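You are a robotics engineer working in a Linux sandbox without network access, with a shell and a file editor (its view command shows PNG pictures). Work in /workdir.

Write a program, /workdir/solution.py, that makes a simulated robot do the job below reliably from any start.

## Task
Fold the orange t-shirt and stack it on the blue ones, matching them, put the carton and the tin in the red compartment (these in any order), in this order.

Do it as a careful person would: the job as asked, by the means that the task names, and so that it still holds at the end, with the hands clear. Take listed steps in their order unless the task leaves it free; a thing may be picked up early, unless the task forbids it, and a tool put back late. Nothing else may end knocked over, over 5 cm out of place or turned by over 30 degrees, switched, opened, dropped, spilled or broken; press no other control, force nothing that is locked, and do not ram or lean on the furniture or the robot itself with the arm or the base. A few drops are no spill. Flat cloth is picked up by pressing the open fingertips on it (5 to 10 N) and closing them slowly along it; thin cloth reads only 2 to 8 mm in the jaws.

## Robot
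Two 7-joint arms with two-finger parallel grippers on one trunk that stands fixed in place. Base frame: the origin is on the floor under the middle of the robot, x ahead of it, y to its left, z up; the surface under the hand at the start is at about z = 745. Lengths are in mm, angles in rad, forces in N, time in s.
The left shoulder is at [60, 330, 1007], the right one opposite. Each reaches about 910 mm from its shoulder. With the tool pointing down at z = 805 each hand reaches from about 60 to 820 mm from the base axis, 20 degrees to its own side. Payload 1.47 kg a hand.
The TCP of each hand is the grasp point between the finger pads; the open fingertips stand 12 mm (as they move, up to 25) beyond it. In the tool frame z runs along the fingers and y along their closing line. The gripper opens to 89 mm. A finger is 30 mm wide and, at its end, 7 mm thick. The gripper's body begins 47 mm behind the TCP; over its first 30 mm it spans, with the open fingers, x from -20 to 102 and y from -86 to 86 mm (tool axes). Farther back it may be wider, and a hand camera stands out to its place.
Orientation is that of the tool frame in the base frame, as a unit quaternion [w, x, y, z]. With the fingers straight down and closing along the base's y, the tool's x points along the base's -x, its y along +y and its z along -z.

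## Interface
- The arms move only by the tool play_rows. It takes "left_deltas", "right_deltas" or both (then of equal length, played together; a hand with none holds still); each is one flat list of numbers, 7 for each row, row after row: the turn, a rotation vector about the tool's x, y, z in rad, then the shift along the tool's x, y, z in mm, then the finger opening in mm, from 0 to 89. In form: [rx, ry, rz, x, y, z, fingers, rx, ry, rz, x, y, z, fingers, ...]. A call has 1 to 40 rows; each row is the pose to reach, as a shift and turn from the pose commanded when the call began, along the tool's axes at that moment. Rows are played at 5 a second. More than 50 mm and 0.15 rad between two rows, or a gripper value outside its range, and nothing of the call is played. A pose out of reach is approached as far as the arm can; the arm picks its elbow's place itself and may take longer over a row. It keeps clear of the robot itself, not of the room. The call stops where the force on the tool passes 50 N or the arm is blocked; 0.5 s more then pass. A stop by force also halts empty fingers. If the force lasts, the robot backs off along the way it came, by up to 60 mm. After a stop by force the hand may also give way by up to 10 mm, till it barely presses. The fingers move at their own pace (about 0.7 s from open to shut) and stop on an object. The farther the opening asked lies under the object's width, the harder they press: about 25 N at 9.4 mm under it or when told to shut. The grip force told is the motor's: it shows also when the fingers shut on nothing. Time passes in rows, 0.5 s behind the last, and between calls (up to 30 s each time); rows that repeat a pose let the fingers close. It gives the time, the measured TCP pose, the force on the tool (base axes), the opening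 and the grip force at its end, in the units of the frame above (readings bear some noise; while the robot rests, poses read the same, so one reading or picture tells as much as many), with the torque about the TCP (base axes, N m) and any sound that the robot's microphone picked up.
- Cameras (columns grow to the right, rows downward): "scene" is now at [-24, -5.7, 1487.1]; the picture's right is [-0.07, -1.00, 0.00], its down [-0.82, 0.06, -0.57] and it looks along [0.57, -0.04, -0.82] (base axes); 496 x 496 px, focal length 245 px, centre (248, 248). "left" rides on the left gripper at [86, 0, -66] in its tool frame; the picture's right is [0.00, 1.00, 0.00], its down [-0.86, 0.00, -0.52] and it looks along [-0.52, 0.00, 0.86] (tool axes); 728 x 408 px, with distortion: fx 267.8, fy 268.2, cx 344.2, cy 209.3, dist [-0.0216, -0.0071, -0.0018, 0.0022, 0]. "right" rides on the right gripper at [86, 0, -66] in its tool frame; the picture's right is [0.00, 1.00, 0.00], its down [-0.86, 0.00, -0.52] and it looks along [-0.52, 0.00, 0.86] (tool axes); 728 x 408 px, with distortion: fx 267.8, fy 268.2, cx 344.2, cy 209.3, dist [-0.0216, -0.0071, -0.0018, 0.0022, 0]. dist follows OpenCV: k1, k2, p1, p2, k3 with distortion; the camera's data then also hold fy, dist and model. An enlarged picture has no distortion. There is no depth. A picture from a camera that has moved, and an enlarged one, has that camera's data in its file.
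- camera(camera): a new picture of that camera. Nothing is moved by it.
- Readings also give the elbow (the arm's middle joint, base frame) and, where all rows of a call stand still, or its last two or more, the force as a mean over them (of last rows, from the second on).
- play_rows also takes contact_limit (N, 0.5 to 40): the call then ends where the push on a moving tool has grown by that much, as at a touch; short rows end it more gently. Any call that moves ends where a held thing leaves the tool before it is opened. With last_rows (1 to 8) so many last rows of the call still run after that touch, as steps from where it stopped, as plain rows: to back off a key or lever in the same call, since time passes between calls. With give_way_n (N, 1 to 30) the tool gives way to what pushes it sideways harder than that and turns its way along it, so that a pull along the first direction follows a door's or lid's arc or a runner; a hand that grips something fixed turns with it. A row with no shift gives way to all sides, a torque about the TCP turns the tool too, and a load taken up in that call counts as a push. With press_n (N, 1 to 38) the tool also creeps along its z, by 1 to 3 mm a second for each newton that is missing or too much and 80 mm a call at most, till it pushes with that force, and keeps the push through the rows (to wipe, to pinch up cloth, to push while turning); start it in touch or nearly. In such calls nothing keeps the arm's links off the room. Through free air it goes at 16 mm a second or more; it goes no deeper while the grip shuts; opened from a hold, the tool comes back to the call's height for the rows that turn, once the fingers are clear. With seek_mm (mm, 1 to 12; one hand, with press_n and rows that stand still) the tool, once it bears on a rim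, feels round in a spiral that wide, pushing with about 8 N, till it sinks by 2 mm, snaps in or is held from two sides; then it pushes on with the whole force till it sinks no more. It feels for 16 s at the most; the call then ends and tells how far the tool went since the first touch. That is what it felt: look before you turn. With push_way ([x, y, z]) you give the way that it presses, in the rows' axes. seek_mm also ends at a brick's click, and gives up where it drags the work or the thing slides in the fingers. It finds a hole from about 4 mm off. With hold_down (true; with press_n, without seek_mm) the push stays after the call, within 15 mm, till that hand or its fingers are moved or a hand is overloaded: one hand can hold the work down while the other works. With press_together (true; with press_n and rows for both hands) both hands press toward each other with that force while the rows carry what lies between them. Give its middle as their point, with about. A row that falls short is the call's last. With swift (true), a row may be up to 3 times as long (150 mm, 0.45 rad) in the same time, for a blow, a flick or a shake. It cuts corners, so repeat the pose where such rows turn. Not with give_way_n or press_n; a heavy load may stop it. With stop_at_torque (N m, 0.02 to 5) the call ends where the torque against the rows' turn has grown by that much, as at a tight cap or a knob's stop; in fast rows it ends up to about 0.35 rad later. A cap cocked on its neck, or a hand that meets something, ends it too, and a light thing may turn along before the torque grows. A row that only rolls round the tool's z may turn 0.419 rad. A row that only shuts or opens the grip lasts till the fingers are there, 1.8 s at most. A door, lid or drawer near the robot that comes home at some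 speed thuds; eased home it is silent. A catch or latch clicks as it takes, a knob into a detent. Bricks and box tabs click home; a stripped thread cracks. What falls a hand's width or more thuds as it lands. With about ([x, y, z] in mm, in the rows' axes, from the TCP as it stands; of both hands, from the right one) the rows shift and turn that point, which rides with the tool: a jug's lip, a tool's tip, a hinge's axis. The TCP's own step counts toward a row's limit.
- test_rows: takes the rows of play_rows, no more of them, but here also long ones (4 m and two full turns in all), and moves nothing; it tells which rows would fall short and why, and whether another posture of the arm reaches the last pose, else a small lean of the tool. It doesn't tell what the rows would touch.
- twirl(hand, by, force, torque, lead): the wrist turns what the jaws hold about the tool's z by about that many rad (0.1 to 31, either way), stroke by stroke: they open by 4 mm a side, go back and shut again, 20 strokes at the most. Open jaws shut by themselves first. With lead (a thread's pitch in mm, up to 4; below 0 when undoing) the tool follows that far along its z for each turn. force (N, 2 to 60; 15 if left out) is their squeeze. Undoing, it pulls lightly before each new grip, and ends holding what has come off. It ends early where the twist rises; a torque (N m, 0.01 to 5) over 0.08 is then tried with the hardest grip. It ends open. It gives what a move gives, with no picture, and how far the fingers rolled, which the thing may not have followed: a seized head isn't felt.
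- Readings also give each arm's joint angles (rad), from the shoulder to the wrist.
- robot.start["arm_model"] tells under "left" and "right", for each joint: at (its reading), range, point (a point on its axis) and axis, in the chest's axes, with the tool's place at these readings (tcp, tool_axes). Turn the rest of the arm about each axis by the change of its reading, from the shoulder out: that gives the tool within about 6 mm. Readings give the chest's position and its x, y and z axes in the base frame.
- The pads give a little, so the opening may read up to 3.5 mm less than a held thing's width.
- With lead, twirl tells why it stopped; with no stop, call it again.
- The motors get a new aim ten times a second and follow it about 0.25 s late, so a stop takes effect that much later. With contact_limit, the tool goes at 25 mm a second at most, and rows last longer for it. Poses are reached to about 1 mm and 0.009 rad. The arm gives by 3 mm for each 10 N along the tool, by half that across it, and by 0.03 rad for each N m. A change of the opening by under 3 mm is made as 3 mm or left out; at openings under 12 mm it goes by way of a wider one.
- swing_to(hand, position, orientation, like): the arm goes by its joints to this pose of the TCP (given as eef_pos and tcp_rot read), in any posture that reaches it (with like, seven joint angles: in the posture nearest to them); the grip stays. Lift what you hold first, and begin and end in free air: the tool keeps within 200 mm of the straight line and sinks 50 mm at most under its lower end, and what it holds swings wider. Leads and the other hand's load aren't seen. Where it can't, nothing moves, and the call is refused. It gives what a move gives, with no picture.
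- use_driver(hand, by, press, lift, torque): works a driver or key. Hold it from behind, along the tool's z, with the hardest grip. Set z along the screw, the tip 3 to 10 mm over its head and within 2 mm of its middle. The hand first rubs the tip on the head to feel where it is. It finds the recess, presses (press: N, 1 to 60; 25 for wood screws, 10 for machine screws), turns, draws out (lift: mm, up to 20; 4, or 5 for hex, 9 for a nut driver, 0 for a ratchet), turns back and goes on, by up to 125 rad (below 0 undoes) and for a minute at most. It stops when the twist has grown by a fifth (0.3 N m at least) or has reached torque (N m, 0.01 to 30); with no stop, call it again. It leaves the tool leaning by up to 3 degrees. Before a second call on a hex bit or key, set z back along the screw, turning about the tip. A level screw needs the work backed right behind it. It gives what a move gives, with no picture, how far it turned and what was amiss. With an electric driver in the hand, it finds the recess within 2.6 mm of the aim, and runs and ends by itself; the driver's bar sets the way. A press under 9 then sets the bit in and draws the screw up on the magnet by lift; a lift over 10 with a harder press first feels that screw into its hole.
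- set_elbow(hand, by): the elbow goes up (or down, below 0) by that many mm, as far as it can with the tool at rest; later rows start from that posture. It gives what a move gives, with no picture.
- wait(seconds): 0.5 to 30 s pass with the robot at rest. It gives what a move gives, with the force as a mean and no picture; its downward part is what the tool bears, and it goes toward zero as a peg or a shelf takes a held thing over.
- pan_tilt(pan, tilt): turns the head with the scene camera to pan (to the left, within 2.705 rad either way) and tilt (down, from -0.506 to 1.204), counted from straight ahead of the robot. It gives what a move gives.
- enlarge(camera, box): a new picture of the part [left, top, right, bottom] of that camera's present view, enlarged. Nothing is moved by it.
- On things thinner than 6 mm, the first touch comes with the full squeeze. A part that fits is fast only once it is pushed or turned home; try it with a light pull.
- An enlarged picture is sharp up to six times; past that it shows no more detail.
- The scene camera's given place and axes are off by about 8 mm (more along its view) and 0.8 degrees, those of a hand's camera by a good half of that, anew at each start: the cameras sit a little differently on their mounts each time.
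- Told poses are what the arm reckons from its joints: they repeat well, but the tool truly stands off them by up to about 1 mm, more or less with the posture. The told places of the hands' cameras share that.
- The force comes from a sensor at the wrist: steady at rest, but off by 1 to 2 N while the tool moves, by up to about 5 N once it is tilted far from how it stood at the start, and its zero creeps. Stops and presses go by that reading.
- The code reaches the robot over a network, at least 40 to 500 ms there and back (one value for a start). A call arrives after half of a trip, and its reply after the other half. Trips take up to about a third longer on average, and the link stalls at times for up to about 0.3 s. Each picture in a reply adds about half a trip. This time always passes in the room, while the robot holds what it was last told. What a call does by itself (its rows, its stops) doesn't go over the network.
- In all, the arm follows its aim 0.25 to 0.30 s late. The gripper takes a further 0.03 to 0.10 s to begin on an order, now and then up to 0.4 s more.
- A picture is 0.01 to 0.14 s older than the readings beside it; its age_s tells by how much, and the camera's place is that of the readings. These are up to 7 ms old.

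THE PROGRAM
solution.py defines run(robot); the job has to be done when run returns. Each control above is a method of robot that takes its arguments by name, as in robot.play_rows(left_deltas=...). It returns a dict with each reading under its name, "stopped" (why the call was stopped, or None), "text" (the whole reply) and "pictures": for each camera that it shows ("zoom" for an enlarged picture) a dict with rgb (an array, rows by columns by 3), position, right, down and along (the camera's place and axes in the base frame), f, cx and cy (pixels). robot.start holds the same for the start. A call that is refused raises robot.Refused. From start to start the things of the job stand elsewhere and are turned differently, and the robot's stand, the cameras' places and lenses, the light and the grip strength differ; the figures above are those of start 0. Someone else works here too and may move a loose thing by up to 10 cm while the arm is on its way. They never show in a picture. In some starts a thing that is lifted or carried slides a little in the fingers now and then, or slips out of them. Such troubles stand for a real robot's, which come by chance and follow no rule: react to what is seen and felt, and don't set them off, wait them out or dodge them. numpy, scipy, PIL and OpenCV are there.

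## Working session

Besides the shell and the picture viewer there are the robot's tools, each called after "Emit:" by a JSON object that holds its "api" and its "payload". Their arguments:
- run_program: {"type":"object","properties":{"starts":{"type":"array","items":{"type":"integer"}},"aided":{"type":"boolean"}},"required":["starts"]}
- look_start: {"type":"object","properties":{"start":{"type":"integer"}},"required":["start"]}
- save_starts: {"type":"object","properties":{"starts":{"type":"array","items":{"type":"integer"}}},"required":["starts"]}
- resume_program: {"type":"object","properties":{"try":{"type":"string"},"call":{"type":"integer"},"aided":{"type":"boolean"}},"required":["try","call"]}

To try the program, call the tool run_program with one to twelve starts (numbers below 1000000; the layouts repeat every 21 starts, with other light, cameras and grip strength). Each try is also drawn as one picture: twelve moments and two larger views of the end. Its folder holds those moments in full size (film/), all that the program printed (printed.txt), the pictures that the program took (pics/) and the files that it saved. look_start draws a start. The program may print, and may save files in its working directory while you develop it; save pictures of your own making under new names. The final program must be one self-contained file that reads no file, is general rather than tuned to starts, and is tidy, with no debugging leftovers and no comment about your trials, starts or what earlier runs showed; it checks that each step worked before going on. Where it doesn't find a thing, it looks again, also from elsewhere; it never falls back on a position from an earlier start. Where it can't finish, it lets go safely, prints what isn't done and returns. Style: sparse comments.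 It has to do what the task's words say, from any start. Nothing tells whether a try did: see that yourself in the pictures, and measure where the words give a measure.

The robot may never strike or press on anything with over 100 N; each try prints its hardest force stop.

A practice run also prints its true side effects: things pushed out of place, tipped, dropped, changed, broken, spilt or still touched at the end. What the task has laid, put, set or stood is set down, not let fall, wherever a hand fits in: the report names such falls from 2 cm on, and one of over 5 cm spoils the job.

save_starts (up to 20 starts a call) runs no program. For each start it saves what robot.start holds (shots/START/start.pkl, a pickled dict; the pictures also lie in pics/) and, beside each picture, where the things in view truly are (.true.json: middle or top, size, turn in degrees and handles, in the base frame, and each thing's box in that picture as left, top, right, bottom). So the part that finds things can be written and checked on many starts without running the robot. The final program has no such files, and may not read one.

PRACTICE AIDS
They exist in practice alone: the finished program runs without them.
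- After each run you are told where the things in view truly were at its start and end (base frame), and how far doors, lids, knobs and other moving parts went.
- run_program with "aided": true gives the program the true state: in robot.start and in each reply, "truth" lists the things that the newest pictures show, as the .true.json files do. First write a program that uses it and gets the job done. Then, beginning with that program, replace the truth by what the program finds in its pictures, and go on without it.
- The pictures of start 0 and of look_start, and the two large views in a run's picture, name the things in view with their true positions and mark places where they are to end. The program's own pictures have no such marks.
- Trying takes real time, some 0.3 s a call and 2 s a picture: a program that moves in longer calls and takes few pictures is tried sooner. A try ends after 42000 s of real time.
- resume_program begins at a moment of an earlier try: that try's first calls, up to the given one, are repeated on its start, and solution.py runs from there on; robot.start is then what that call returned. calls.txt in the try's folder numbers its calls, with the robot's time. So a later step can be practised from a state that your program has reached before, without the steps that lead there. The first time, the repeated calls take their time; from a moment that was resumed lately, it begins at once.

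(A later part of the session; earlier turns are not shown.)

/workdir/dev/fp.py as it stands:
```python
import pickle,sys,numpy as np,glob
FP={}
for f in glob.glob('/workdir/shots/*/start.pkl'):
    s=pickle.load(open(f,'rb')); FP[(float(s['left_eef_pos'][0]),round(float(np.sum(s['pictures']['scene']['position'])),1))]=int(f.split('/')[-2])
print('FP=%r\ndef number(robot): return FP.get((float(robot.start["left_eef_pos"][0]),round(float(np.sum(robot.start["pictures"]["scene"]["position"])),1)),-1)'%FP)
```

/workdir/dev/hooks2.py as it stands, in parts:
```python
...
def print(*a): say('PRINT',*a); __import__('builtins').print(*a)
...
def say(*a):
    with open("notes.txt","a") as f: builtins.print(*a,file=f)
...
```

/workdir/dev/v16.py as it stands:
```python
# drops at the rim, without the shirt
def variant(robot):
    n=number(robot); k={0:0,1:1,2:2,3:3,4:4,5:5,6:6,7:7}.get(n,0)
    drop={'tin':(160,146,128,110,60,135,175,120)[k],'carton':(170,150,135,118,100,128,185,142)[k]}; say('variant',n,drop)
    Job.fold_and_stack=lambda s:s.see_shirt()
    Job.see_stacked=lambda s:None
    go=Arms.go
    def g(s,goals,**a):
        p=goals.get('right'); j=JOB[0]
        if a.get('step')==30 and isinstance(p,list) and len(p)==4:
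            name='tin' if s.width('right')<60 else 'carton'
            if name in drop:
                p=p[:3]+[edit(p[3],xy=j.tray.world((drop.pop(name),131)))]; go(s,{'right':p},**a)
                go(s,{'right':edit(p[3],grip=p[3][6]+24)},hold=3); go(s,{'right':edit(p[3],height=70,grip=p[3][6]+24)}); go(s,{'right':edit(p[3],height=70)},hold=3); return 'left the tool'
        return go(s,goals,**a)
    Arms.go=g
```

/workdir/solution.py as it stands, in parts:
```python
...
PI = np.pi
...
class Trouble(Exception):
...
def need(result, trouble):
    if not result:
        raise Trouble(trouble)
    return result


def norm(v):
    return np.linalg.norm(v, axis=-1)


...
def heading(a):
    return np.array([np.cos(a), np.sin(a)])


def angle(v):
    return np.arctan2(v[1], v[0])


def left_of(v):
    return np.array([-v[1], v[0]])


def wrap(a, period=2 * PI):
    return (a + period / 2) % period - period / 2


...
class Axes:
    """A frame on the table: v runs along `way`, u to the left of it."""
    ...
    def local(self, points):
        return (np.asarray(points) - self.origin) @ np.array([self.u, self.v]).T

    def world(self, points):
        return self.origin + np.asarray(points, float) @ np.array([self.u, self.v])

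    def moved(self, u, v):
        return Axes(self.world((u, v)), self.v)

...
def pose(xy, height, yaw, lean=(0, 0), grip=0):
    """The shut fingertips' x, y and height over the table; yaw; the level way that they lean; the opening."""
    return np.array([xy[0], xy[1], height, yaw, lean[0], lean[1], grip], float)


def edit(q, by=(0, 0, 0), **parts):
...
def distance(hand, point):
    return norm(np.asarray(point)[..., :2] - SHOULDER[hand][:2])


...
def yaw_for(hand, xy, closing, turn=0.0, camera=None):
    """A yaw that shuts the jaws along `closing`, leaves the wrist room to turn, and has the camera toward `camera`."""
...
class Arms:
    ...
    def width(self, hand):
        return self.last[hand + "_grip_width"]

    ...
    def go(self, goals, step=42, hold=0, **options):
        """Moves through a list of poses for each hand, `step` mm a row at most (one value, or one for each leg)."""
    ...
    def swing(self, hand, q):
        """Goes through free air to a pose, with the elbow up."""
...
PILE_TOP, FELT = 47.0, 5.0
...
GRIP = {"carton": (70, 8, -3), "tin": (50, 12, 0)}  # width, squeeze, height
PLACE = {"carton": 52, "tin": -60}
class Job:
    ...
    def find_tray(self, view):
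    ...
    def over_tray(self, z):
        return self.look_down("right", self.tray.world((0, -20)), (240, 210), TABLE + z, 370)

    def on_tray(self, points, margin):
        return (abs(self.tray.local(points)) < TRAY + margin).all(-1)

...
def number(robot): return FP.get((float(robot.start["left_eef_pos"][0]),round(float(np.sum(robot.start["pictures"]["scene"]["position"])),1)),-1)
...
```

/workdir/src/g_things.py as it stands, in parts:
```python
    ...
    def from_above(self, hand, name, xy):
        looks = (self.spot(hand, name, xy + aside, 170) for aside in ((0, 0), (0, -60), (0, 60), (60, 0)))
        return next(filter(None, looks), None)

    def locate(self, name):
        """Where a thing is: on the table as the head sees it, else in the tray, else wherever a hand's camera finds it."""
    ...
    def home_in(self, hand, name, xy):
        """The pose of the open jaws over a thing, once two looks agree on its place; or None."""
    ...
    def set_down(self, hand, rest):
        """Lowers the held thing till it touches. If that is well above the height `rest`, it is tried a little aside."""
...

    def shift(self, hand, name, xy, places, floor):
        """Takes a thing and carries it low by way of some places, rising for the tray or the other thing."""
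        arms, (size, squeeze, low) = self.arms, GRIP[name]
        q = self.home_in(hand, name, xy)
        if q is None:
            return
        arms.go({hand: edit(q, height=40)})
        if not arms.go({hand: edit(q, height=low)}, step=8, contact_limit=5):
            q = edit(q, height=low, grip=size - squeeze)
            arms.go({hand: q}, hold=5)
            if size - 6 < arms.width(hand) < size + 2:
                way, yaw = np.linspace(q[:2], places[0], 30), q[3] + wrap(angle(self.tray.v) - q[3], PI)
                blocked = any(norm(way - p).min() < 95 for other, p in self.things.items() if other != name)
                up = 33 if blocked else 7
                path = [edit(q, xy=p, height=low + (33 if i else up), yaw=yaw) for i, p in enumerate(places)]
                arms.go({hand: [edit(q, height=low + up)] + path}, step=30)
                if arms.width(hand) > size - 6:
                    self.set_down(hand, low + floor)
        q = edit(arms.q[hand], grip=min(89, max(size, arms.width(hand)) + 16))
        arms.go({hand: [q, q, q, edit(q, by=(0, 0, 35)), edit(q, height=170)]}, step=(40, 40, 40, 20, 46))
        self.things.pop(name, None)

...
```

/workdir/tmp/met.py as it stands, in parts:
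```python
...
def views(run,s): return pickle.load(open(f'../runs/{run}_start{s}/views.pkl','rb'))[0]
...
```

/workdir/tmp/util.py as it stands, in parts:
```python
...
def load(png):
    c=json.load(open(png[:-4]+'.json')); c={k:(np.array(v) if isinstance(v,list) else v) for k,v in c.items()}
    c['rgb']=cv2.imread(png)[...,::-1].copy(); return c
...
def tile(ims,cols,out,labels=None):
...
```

View /workdir/tmp/o.png

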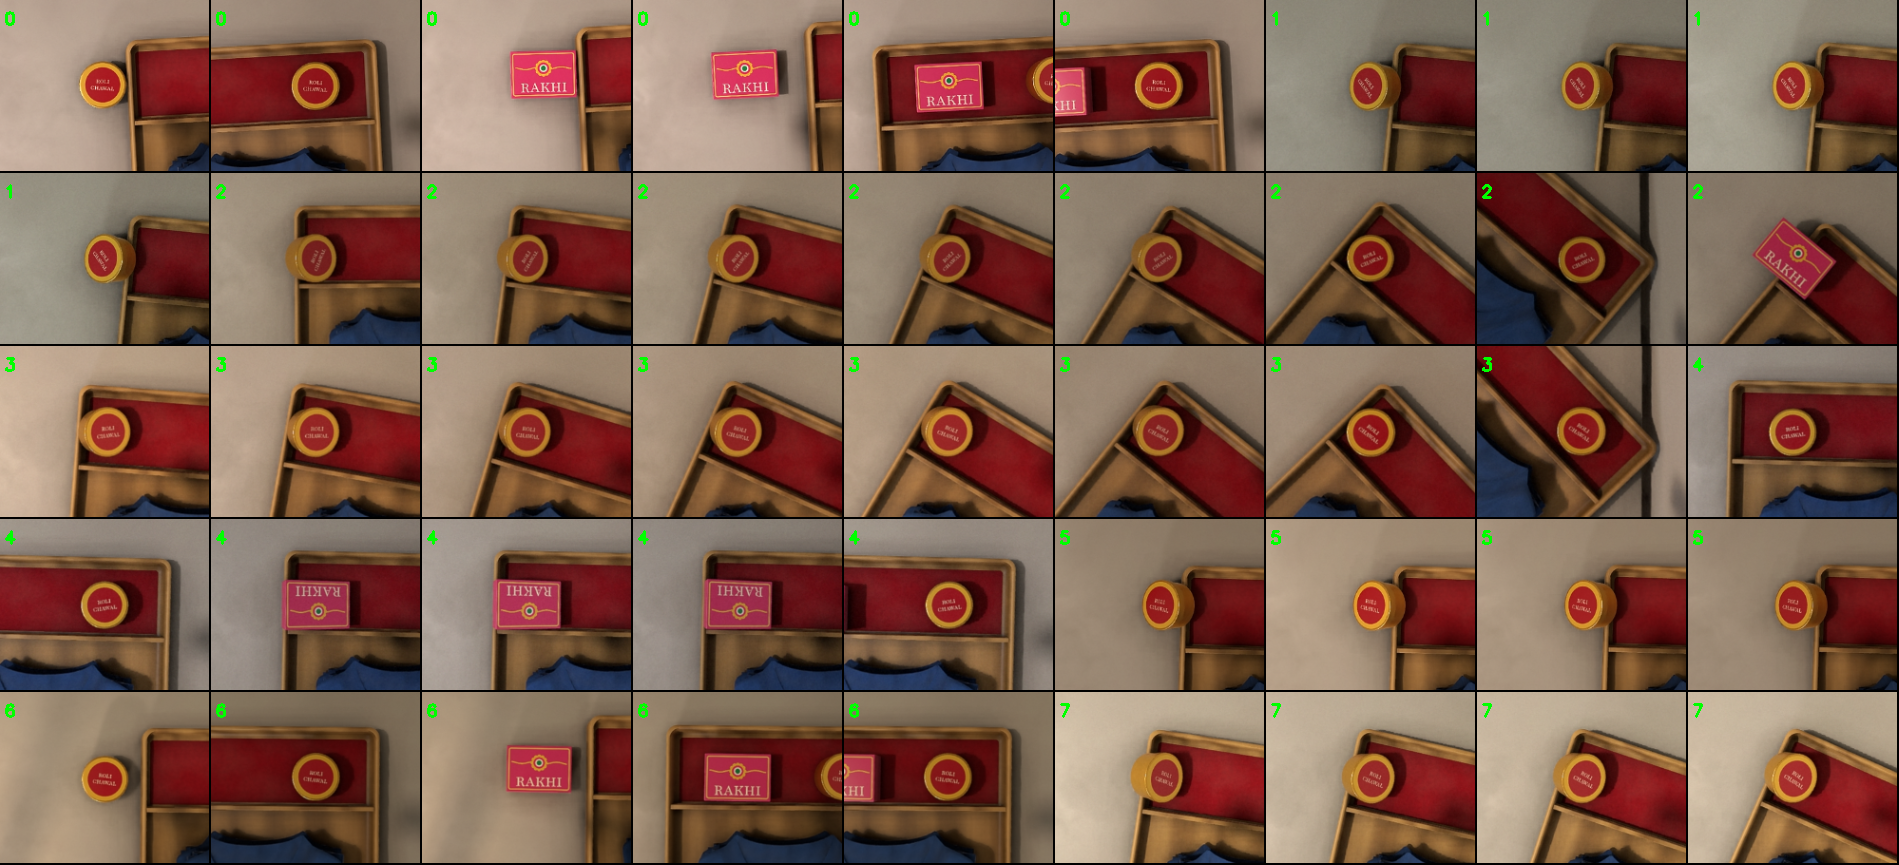

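```bash
cd /workdir && python - <<'E'
t=open('src/g_things.py').read()
t=t[:t.index('    def shift(')]+'''    def bring(self, hand, size, path, rest):
        """Shuts the jaws to the path's opening and, if they hold a thing of this size, carries it along and sets it down."""
        arms = self.arms
        arms.go({hand: edit(arms.q[hand], grip=path[0][6])}, hold=5)
        if size - 6 < arms.width(hand) < size + 2:
            arms.go({hand: path}, step=30)
            if arms.width(hand) > size - 6:
                self.set_down(hand, rest)

    def release(self, hand, size):
        q = edit(self.arms.q[hand], grip=min(89, max(size, self.arms.width(hand)) + 16))
        self.arms.go({hand: [q, q, q, edit(q, by=(0, 0, 35)), edit(q, height=170)]}, step=(40, 40, 40, 20, 46))

    def shift(self, hand, name, xy, places, floor):
        """Takes a thing and carries it low by way of some places, rising for the tray or the other thing."""
        arms, (size, squeeze, low) = self.arms, GRIP[name]
        q = self.home_in(hand, name, xy)
        if q is None:
            return
        arms.go({hand: edit(q, height=40)})
        if not arms.go({hand: edit(q, height=low)}, step=8, contact_limit=5):
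            way, yaw = np.linspace(q[:2], places[0], 30), q[3] + wrap(angle(self.tray.v) - q[3], PI)
            blocked = any(norm(way - p).min() < 95 for other, p in self.things.items() if other != name)
            q = edit(q, height=low + (33 if blocked else 7), grip=size - squeeze)
            path = [edit(q, xy=p, height=low + 33 if i else q[2], yaw=yaw) for i, p in enumerate(places)]
            self.bring(hand, size, [q] + path, low + floor)
        self.release(hand, size)
        self.things.pop(name, None)

    def take_off_rim(self, name, box):
        """Brings a thing that lies on or by the tray's rim out onto the table. The jaws shut along the rim, not across it."""
        arms, closing, size = self.arms, self.tray.v, 50
        if name == "carton":
            closing = heading(angle(closing) + wrap(box.yaw - angle(closing), PI / 2))
            size = 70 if abs(closing @ heading(box.yaw)) > 0.5 else 50
        q = pose(box.centre, 55, yaw_for("right", box.centre, closing, camera=self.tray.u), grip=size + 19)
        arms.swing("right", edit(q, height=150))
        arms.go({"right": q})
        if arms.go({"right": edit(q, height=0)}, step=3, contact_limit=3):
            arms.go({"right": edit(arms.q["right"], by=(0, 0, 5))})
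        low = arms.q["right"][2]
        q = edit(q, height=low + 31, grip=size - GRIP[name][1])
        self.bring("right", size, [q, edit(q, xy=self.tray.world((235, 131)))], low - FELT)
        self.release("right", size)

    def put_away(self, name):
        for _ in range(10):
            xy = self.locate(name)
            if not self.on_tray(xy, 140) and (distance("right", xy) > 600 or xy[1] > 110):
                halfway = np.array([max(470, self.near + 130), max(-120, self.tray.origin[1] + 270)])
                self.shift("left", name, xy, [halfway], 0)
                continue
            self.find_tray(self.over_tray(7))
            need(self.tray.origin[1] > self.right - 130, "the tray has come too near the wall")
            felt = self.tray.moved(0, 131)
            if not self.on_tray(xy, 78):
                self.shift("right", name, xy, felt.world([(215, -20), (200, 0), (PLACE[name], 0)]), FELT)
            elif box := self.from_above("right", name, xy):
                if (abs(felt.local(box.centre) - (PLACE[name], 0)) < (28, 18)).all():
                    return
                self.take_off_rim(name, box)
        raise Trouble("the %s does not get into the red compartment" % name)

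'''
open('src/g_things.py','w').write(t)
E
(cat src/*.py dev/hooks2.py; python dev/fp.py; cat dev/v16.py) > solution.py; python -c "import solution"; sed -n "/def set_down/,/def bring/p" src/g_things.py
```

```text
    def set_down(self, hand, rest):
        """Lowers the held thing till it touches. If that is well above the height `rest`, it is tried a little aside."""
        arms, above = self.arms, self.arms.q[hand]
        for aside in (0, 9, -9, 0):
            q = edit(above, by=(*aside * self.tray.v, 0))
            arms.go({hand: [edit(arms.q[hand], height=q[2]), q]})
            arms.go({hand: edit(q, height=rest - 7)}, step=4, contact_limit=4)
            if arms.q[hand][2] < rest + 6:
                return

    def bring(self, hand, size, path, rest):
```

Emit:
{"api": "run_program", "payload": {"starts": [0,1,2,3,4,5,7], "aided": true}}

```text
start 0: the program ran to its end; ended at 294 s after 195 calls; force stops 0; side effects: none; picture: runs/017_start0/film.png
truly, at the start (base frame, mm): orange t-shirt middle [657.0, 272.0, 777.0], its own corners (two of the hem, then the upper outer ends) [[578.0, 278.0, 746.0], [651.0, 276.0, 746.0], [693.0, 167.0, 746.0], [613.0, 356.0, 746.0]], the middle of its top edge [737.0, 238.0, 750.0], 21% lying open; carton middle [389.0, 164.0, 757.0], turned 0.0 degrees; red compartment top [561.0, -519.0, 750.0], turned -86.0 degrees; tin middle [281.0, 200.0, 758.0], turned -113.0 degrees
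truly, at the end (base frame, mm): orange t-shirt middle [657.0, 272.0, 777.0], its own corners (two of the hem, then the upper outer ends) [[578.0, 278.0, 746.0], [651.0, 276.0, 746.0], [693.0, 167.0, 746.0], [613.0, 356.0, 746.0]], the middle of its top edge [737.0, 238.0, 750.0], 21% lying open; carton middle [556.0, -470.0, 762.0], turned -87.0 degrees; red compartment top [561.0, -519.0, 750.0], turned -86.0 degrees; tin middle [564.0, -582.0, 763.0], turned -86.0 degrees; folded blue t-shirt middle [382.0, -530.0, 781.0], turned -86.0 degrees; gift tray middle [428.0, -527.0, 756.0], turned -86.0 degrees; folded blue t-shirt middle [389.0, -528.0, 760.0], turned -86.0 degrees

start 1: the program ran to its end; ended at 358 s after 200 calls; force stops 0; side effects: none; picture: runs/017_start1/film.png
truly, at the start (base frame, mm): orange t-shirt middle [584.0, 223.0, 777.0], its own corners (two of the hem, then the upper outer ends) [[510.0, 195.0, 746.0], [577.0, 224.0, 746.0], [660.0, 142.0, 746.0], [509.0, 280.0, 746.0]], the middle of its top edge [671.0, 226.0, 750.0], 21% lying open; carton middle [408.0, 127.0, 757.0], turned 75.0 degrees; red compartment top [576.0, -590.0, 750.0], turned -96.0 degrees; tin middle [277.0, 171.0, 758.0], turned -82.0 degrees
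truly, at the end (base frame, mm): orange t-shirt middle [584.0, 223.0, 777.0], its own corners (two of the hem, then the upper outer ends) [[510.0, 195.0, 746.0], [577.0, 224.0, 746.0], [660.0, 142.0, 746.0], [509.0, 280.0, 746.0]], the middle of its top edge [671.0, 226.0, 750.0], 21% lying open; carton middle [576.0, -536.0, 762.0], turned 85.0 degrees; red compartment top [576.0, -590.0, 750.0], turned -96.0 degrees; tin middle [569.0, -648.0, 763.0], turned -69.0 degrees; folded blue t-shirt middle [397.0, -572.0, 781.0], turned -96.0 degrees; gift tray middle [443.0, -577.0, 756.0], turned -96.0 degrees; folded blue t-shirt middle [401.0, -578.0, 760.0], turned -96.0 degrees

start 2: the program ran to its end; ended at 342 s after 199 calls; force stops 0; side effects: none; picture: runs/017_start2/film.png
truly, at the start (base frame, mm): orange t-shirt middle [735.0, 321.0, 777.0], its own corners (two of the hem, then the upper outer ends) [[658.0, 304.0, 746.0], [728.0, 323.0, 746.0], [800.0, 231.0, 746.0], [669.0, 388.0, 746.0]], the middle of its top edge [822.0, 311.0, 750.0], 21% lying open; carton middle [470.0, 251.0, 757.0], turned -170.0 degrees; red compartment top [607.0, -425.0, 750.0], turned -90.0 degrees; tin middle [384.0, 328.0, 758.0], turned -70.0 degrees
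truly, at the end (base frame, mm): orange t-shirt middle [735.0, 321.0, 777.0], its own corners (two of the hem, then the upper outer ends) [[658.0, 304.0, 746.0], [728.0, 323.0, 746.0], [800.0, 231.0, 746.0], [669.0, 388.0, 746.0]], the middle of its top edge [822.0, 311.0, 750.0], 21% lying open; carton middle [592.0, -381.0, 762.0], turned -90.0 degrees; red compartment top [607.0, -425.0, 750.0], turned -90.0 degrees; tin middle [596.0, -493.0, 763.0], turned -74.0 degrees; folded blue t-shirt middle [427.0, -425.0, 781.0], turned -90.0 degrees; gift tray middle [473.0, -425.0, 756.0], turned -90.0 degrees; folded blue t-shirt middle [432.0, -426.0, 760.0], turned -90.0 degrees

start 3: the program ran to its end; ended at 328 s after 200 calls; force stops 0; side effects: none; picture: runs/017_start3/film.png
truly, at the start (base frame, mm): orange t-shirt middle [693.0, 149.0, 777.0], its own corners (two of the hem, then the upper outer ends) [[618.0, 124.0, 746.0], [686.0, 151.0, 746.0], [767.0, 67.0, 746.0], [620.0, 209.0, 746.0]], the middle of its top edge [780.0, 150.0, 750.0], 20% lying open; carton middle [381.0, 123.0, 757.0], turned -125.0 degrees; red compartment top [566.0, -589.0, 750.0], turned -94.0 degrees; tin middle [294.0, 145.0, 758.0], turned -98.0 degrees
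truly, at the end (base frame, mm): orange t-shirt middle [693.0, 149.0, 777.0], its own corners (two of the hem, then the upper outer ends) [[618.0, 124.0, 746.0], [686.0, 151.0, 746.0], [767.0, 67.0, 746.0], [620.0, 209.0, 746.0]], the middle of its top edge [780.0, 150.0, 750.0], 20% lying open; carton middle [563.0, -544.0, 762.0], turned -94.0 degrees; red compartment top [566.0, -589.0, 750.0], turned -94.0 degrees; tin middle [558.0, -656.0, 763.0], turned -140.0 degrees; folded blue t-shirt middle [386.0, -576.0, 781.0], turned -94.0 degrees; gift tray middle [432.0, -580.0, 756.0], turned -94.0 degrees; folded blue t-shirt middle [391.0, -581.0, 760.0], turned -94.0 degrees

start 4: the program ran to its end; ended at 351 s after 197 calls; force stops 0; side effects: none; picture: runs/017_start4/film.png
truly, at the start (base frame, mm): orange t-shirt middle [694.0, 264.0, 777.0], its own corners (two of the hem, then the upper outer ends) [[615.0, 260.0, 746.0], [687.0, 268.0, 746.0], [743.0, 165.0, 746.0], [639.0, 342.0, 746.0]], the middle of its top edge [778.0, 241.0, 750.0], 21% lying open; carton middle [505.0, 174.0, 757.0], turned 158.0 degrees; red compartment top [670.0, -536.0, 750.0], turned -92.0 degrees; tin middle [373.0, 223.0, 758.0], turned -80.0 degrees
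truly, at the end (base frame, mm): orange t-shirt middle [694.0, 264.0, 777.0], its own corners (two of the hem, then the upper outer ends) [[615.0, 260.0, 746.0], [687.0, 268.0, 746.0], [743.0, 165.0, 746.0], [639.0, 342.0, 746.0]], the middle of its top edge [778.0, 241.0, 750.0], 21% lying open; carton middle [659.0, -485.0, 762.0], turned 88.0 degrees; red compartment top [670.0, -536.0, 750.0], turned -92.0 degrees; tin middle [660.0, -597.0, 763.0], turned -82.0 degrees; folded blue t-shirt middle [490.0, -530.0, 781.0], turned -92.0 degrees; folded blue t-shirt middle [495.0, -533.0, 760.0], turned -92.0 degrees; gift tray middle [536.0, -532.0, 756.0], turned -92.0 degrees

start 5: the program ran to its end; ended at 304 s after 196 calls; force stops 0; side effects: none; picture: runs/017_start5/film.png
truly, at the start (base frame, mm): orange t-shirt middle [663.0, 222.0, 777.0], its own corners (two of the hem, then the upper outer ends) [[588.0, 248.0, 746.0], [658.0, 227.0, 746.0], [671.0, 111.0, 746.0], [642.0, 314.0, 746.0]], the middle of its top edge [732.0, 169.0, 750.0], 20% lying open; carton middle [435.0, 224.0, 757.0], turned 93.0 degrees; red compartment top [571.0, -489.0, 750.0], turned -92.0 degrees; tin middle [283.0, 269.0, 758.0], turned -94.0 degrees
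truly, at the end (base frame, mm): orange t-shirt middle [663.0, 222.0, 777.0], its own corners (two of the hem, then the upper outer ends) [[588.0, 248.0, 746.0], [658.0, 227.0, 746.0], [671.0, 111.0, 746.0], [642.0, 314.0, 746.0]], the middle of its top edge [732.0, 169.0, 750.0], 20% lying open; carton middle [576.0, -434.0, 762.0], turned 88.0 degrees; red compartment top [571.0, -489.0, 750.0], turned -92.0 degrees; tin middle [572.0, -546.0, 763.0], turned -102.0 degrees; folded blue t-shirt middle [391.0, -482.0, 781.0], turned -92.0 degrees; gift tray middle [437.0, -484.0, 756.0], turned -92.0 degrees; folded blue t-shirt middle [395.0, -485.0, 760.0], turned -92.0 degrees

start 7: the program ran to its end; ended at 325 s after 204 calls; force stops 0; side effects: none; picture: runs/017_start7/film.png
truly, at the start (base frame, mm): orange t-shirt middle [723.0, 288.0, 777.0], its own corners (two of the hem, then the upper outer ends) [[644.0, 277.0, 746.0], [716.0, 290.0, 746.0], [780.0, 193.0, 746.0], [663.0, 360.0, 746.0]], the middle of its top edge [809.0, 271.0, 750.0], 20% lying open; carton middle [486.0, 326.0, 757.0], turned -70.0 degrees; red compartment top [611.0, -451.0, 750.0], turned -99.0 degrees; tin middle [377.0, 308.0, 758.0], turned -98.0 degrees
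truly, at the end (base frame, mm): orange t-shirt middle [723.0, 288.0, 777.0], its own corners (two of the hem, then the upper outer ends) [[644.0, 277.0, 746.0], [716.0, 290.0, 746.0], [780.0, 193.0, 746.0], [663.0, 360.0, 746.0]], the middle of its top edge [809.0, 271.0, 750.0], 20% lying open; carton middle [614.0, -395.0, 762.0], turned -99.0 degrees; red compartment top [611.0, -451.0, 750.0], turned -99.0 degrees; tin middle [599.0, -506.0, 763.0], turned -109.0 degrees; folded blue t-shirt middle [433.0, -423.0, 781.0], turned -99.0 degrees; gift tray middle [479.0, -430.0, 756.0], turned -99.0 degrees; folded blue t-shirt middle [437.0, -432.0, 760.0], turned -99.0 degrees
```

```bash
cd /workdir/tmp && python - <<'E'
import pickle,numpy as np,cv2
from util import *
ims=[];lab=[]
for run,s in (('015',44),('015',55),('015',49),('013',12),('015',45),('015',52),('013',15),('015',56)):
    V=pickle.load(open(f'../runs/{run}_start{s}/views.pkl','rb'))[0]
    for t in('side2','half','top'):
        v=[v for v in V if v[0]==t][0]; im=np.clip(v[3]*(185/v[2].mean()),0,255).astype(np.uint8)
        im={'side2':im[70:370,260:580],'half':im[50:350,90:390],'top':im[140:440,60:360]}[t]
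        ims.append(im); lab.append(f'{s} {t}')
tile(ims,6,'o.png',lab)
E
```

```text
(no output)
```

View /workdir/tmp/o.png

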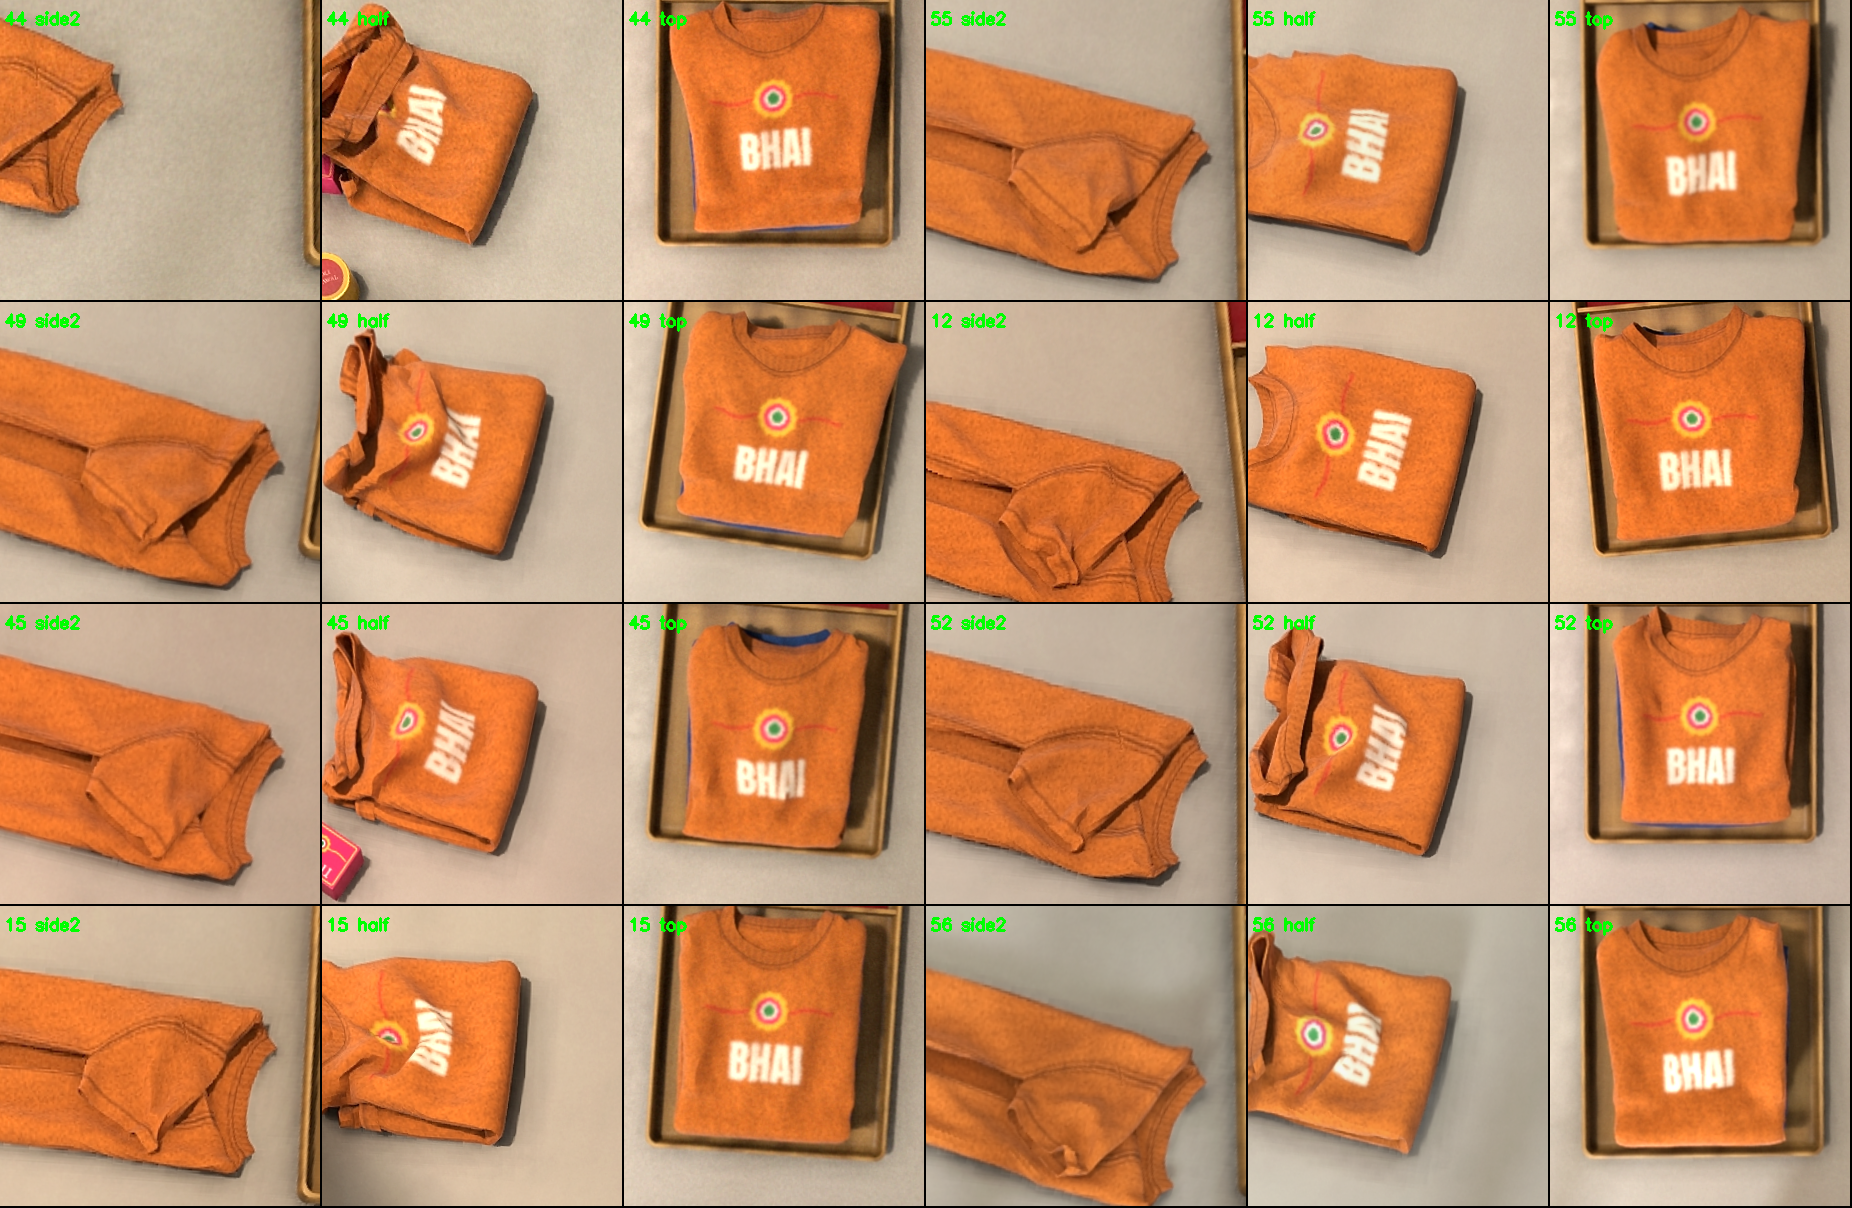

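```bash
cd /workdir && sed -i 's/felt = self.tray.moved(0, 131)/felt = self.tray.moved(0, 133)/; s/self.tray.world((235, 131))/self.tray.world((235, 133))/' src/g_things.py && cat > dev/v18.py <<'E'
def variant(robot):
    n=number(robot); k=[8,9,10,11,12,13,14,15,16,17,18,19].index(n) if n>7 else 0
    dv,hm=(20,35,50)[k%3],(16,8)[k//3%2]; say('variant',n,dv,hm)
    to=Job.turn_over
    def w(s,points,goals,out,gap,**a):
        if gap==24 and 'right' in goals: goals['right']=goals['right']+dv*left_of(out)
        if gap==44:
            for h in points: points[h]=points[h]+(16-hm)*out; goals[h]=goals[h]-(16-hm)*out
        return to(s,points,goals,out,gap,**a)
    Job.turn_over=w
    st=Job.stack
    def stack(s,axes): say('misfit',round(st(s,axes))); raise KeyError('end')
    Job.stack=stack
    sp=Job.spread; c=[0]
    def spread(s,shake):
        c[0]+=1
        if c[0]>1: raise KeyError('end')
        return sp(s,shake)
    Job.spread=spread
E
(cat src/*.py dev/hooks2.py; python dev/fp.py; cat dev/v18.py) > solution.py; python - <<'E'
import solution as S, numpy as np
A=S.Axes((0,0),S.heading(1.3)); print(S.left_of(-A.u)@A.v)
E
cd tmp; python dry.py 9 | cut -c1-100; grep -v "^[0-9]" notes.txt | cut -c1-100 | head -9
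```

```text
1.0
crash
9 131.4 [] - | -/- | -/- | .02,.12/- c179 | -/- | .00,.26/.00,.26 c164 | .00,.24/.00,.24 c168 [] [] 
  File "/workdir/solution.py", line 1224, in run
    try: variant(robot); _run(robot)
                         ~~~~^^^^^^^
  File "/workdir/solution.py", line 1152, in run
    job.fold_and_stack()
    ~~~~~~~~~~~~~~~~~~^^
  File "/workdir/solution.py", line 1022, in fold_and_stack
    misfit = self.stack(axes)
  File "/workdir/solution.py", line 1242, in stack
    def stack(s,axes): say('misfit',round(st(s,axes))); raise KeyError('end')
                                                        ^^^^^^^^^^^^^^^^^^^^^
KeyError: 'end'

fix [0.0, 0.0, 0.0, 0.0, 0.0, 0.0] tray (array([ 520.02126181, -254.04544639]), array([ 0.99985181, 

variant 9 35 16
hem ok 0 303.0
flat ok 1 1.7 [152,-152] [429,429] [153,153] 0.0
side ok 0 2.3 [-4,1] [85,85] [153,153] [429,429,429] [157,194,230,237,211,185]
side ok 0 4.4 [0,0] [85,85] [85,85] [430,430,429] [85,85,85,85,85,85]
bundle ok 1 [170,216] 0.993 [-85,-86] [85,129]
bundle ok 1 [170,215] 0.993 [-85,-108] [85,108]
bundle ok 1 [183,219] 0.989 [-91,-110] [91,109]
misfit 10
```

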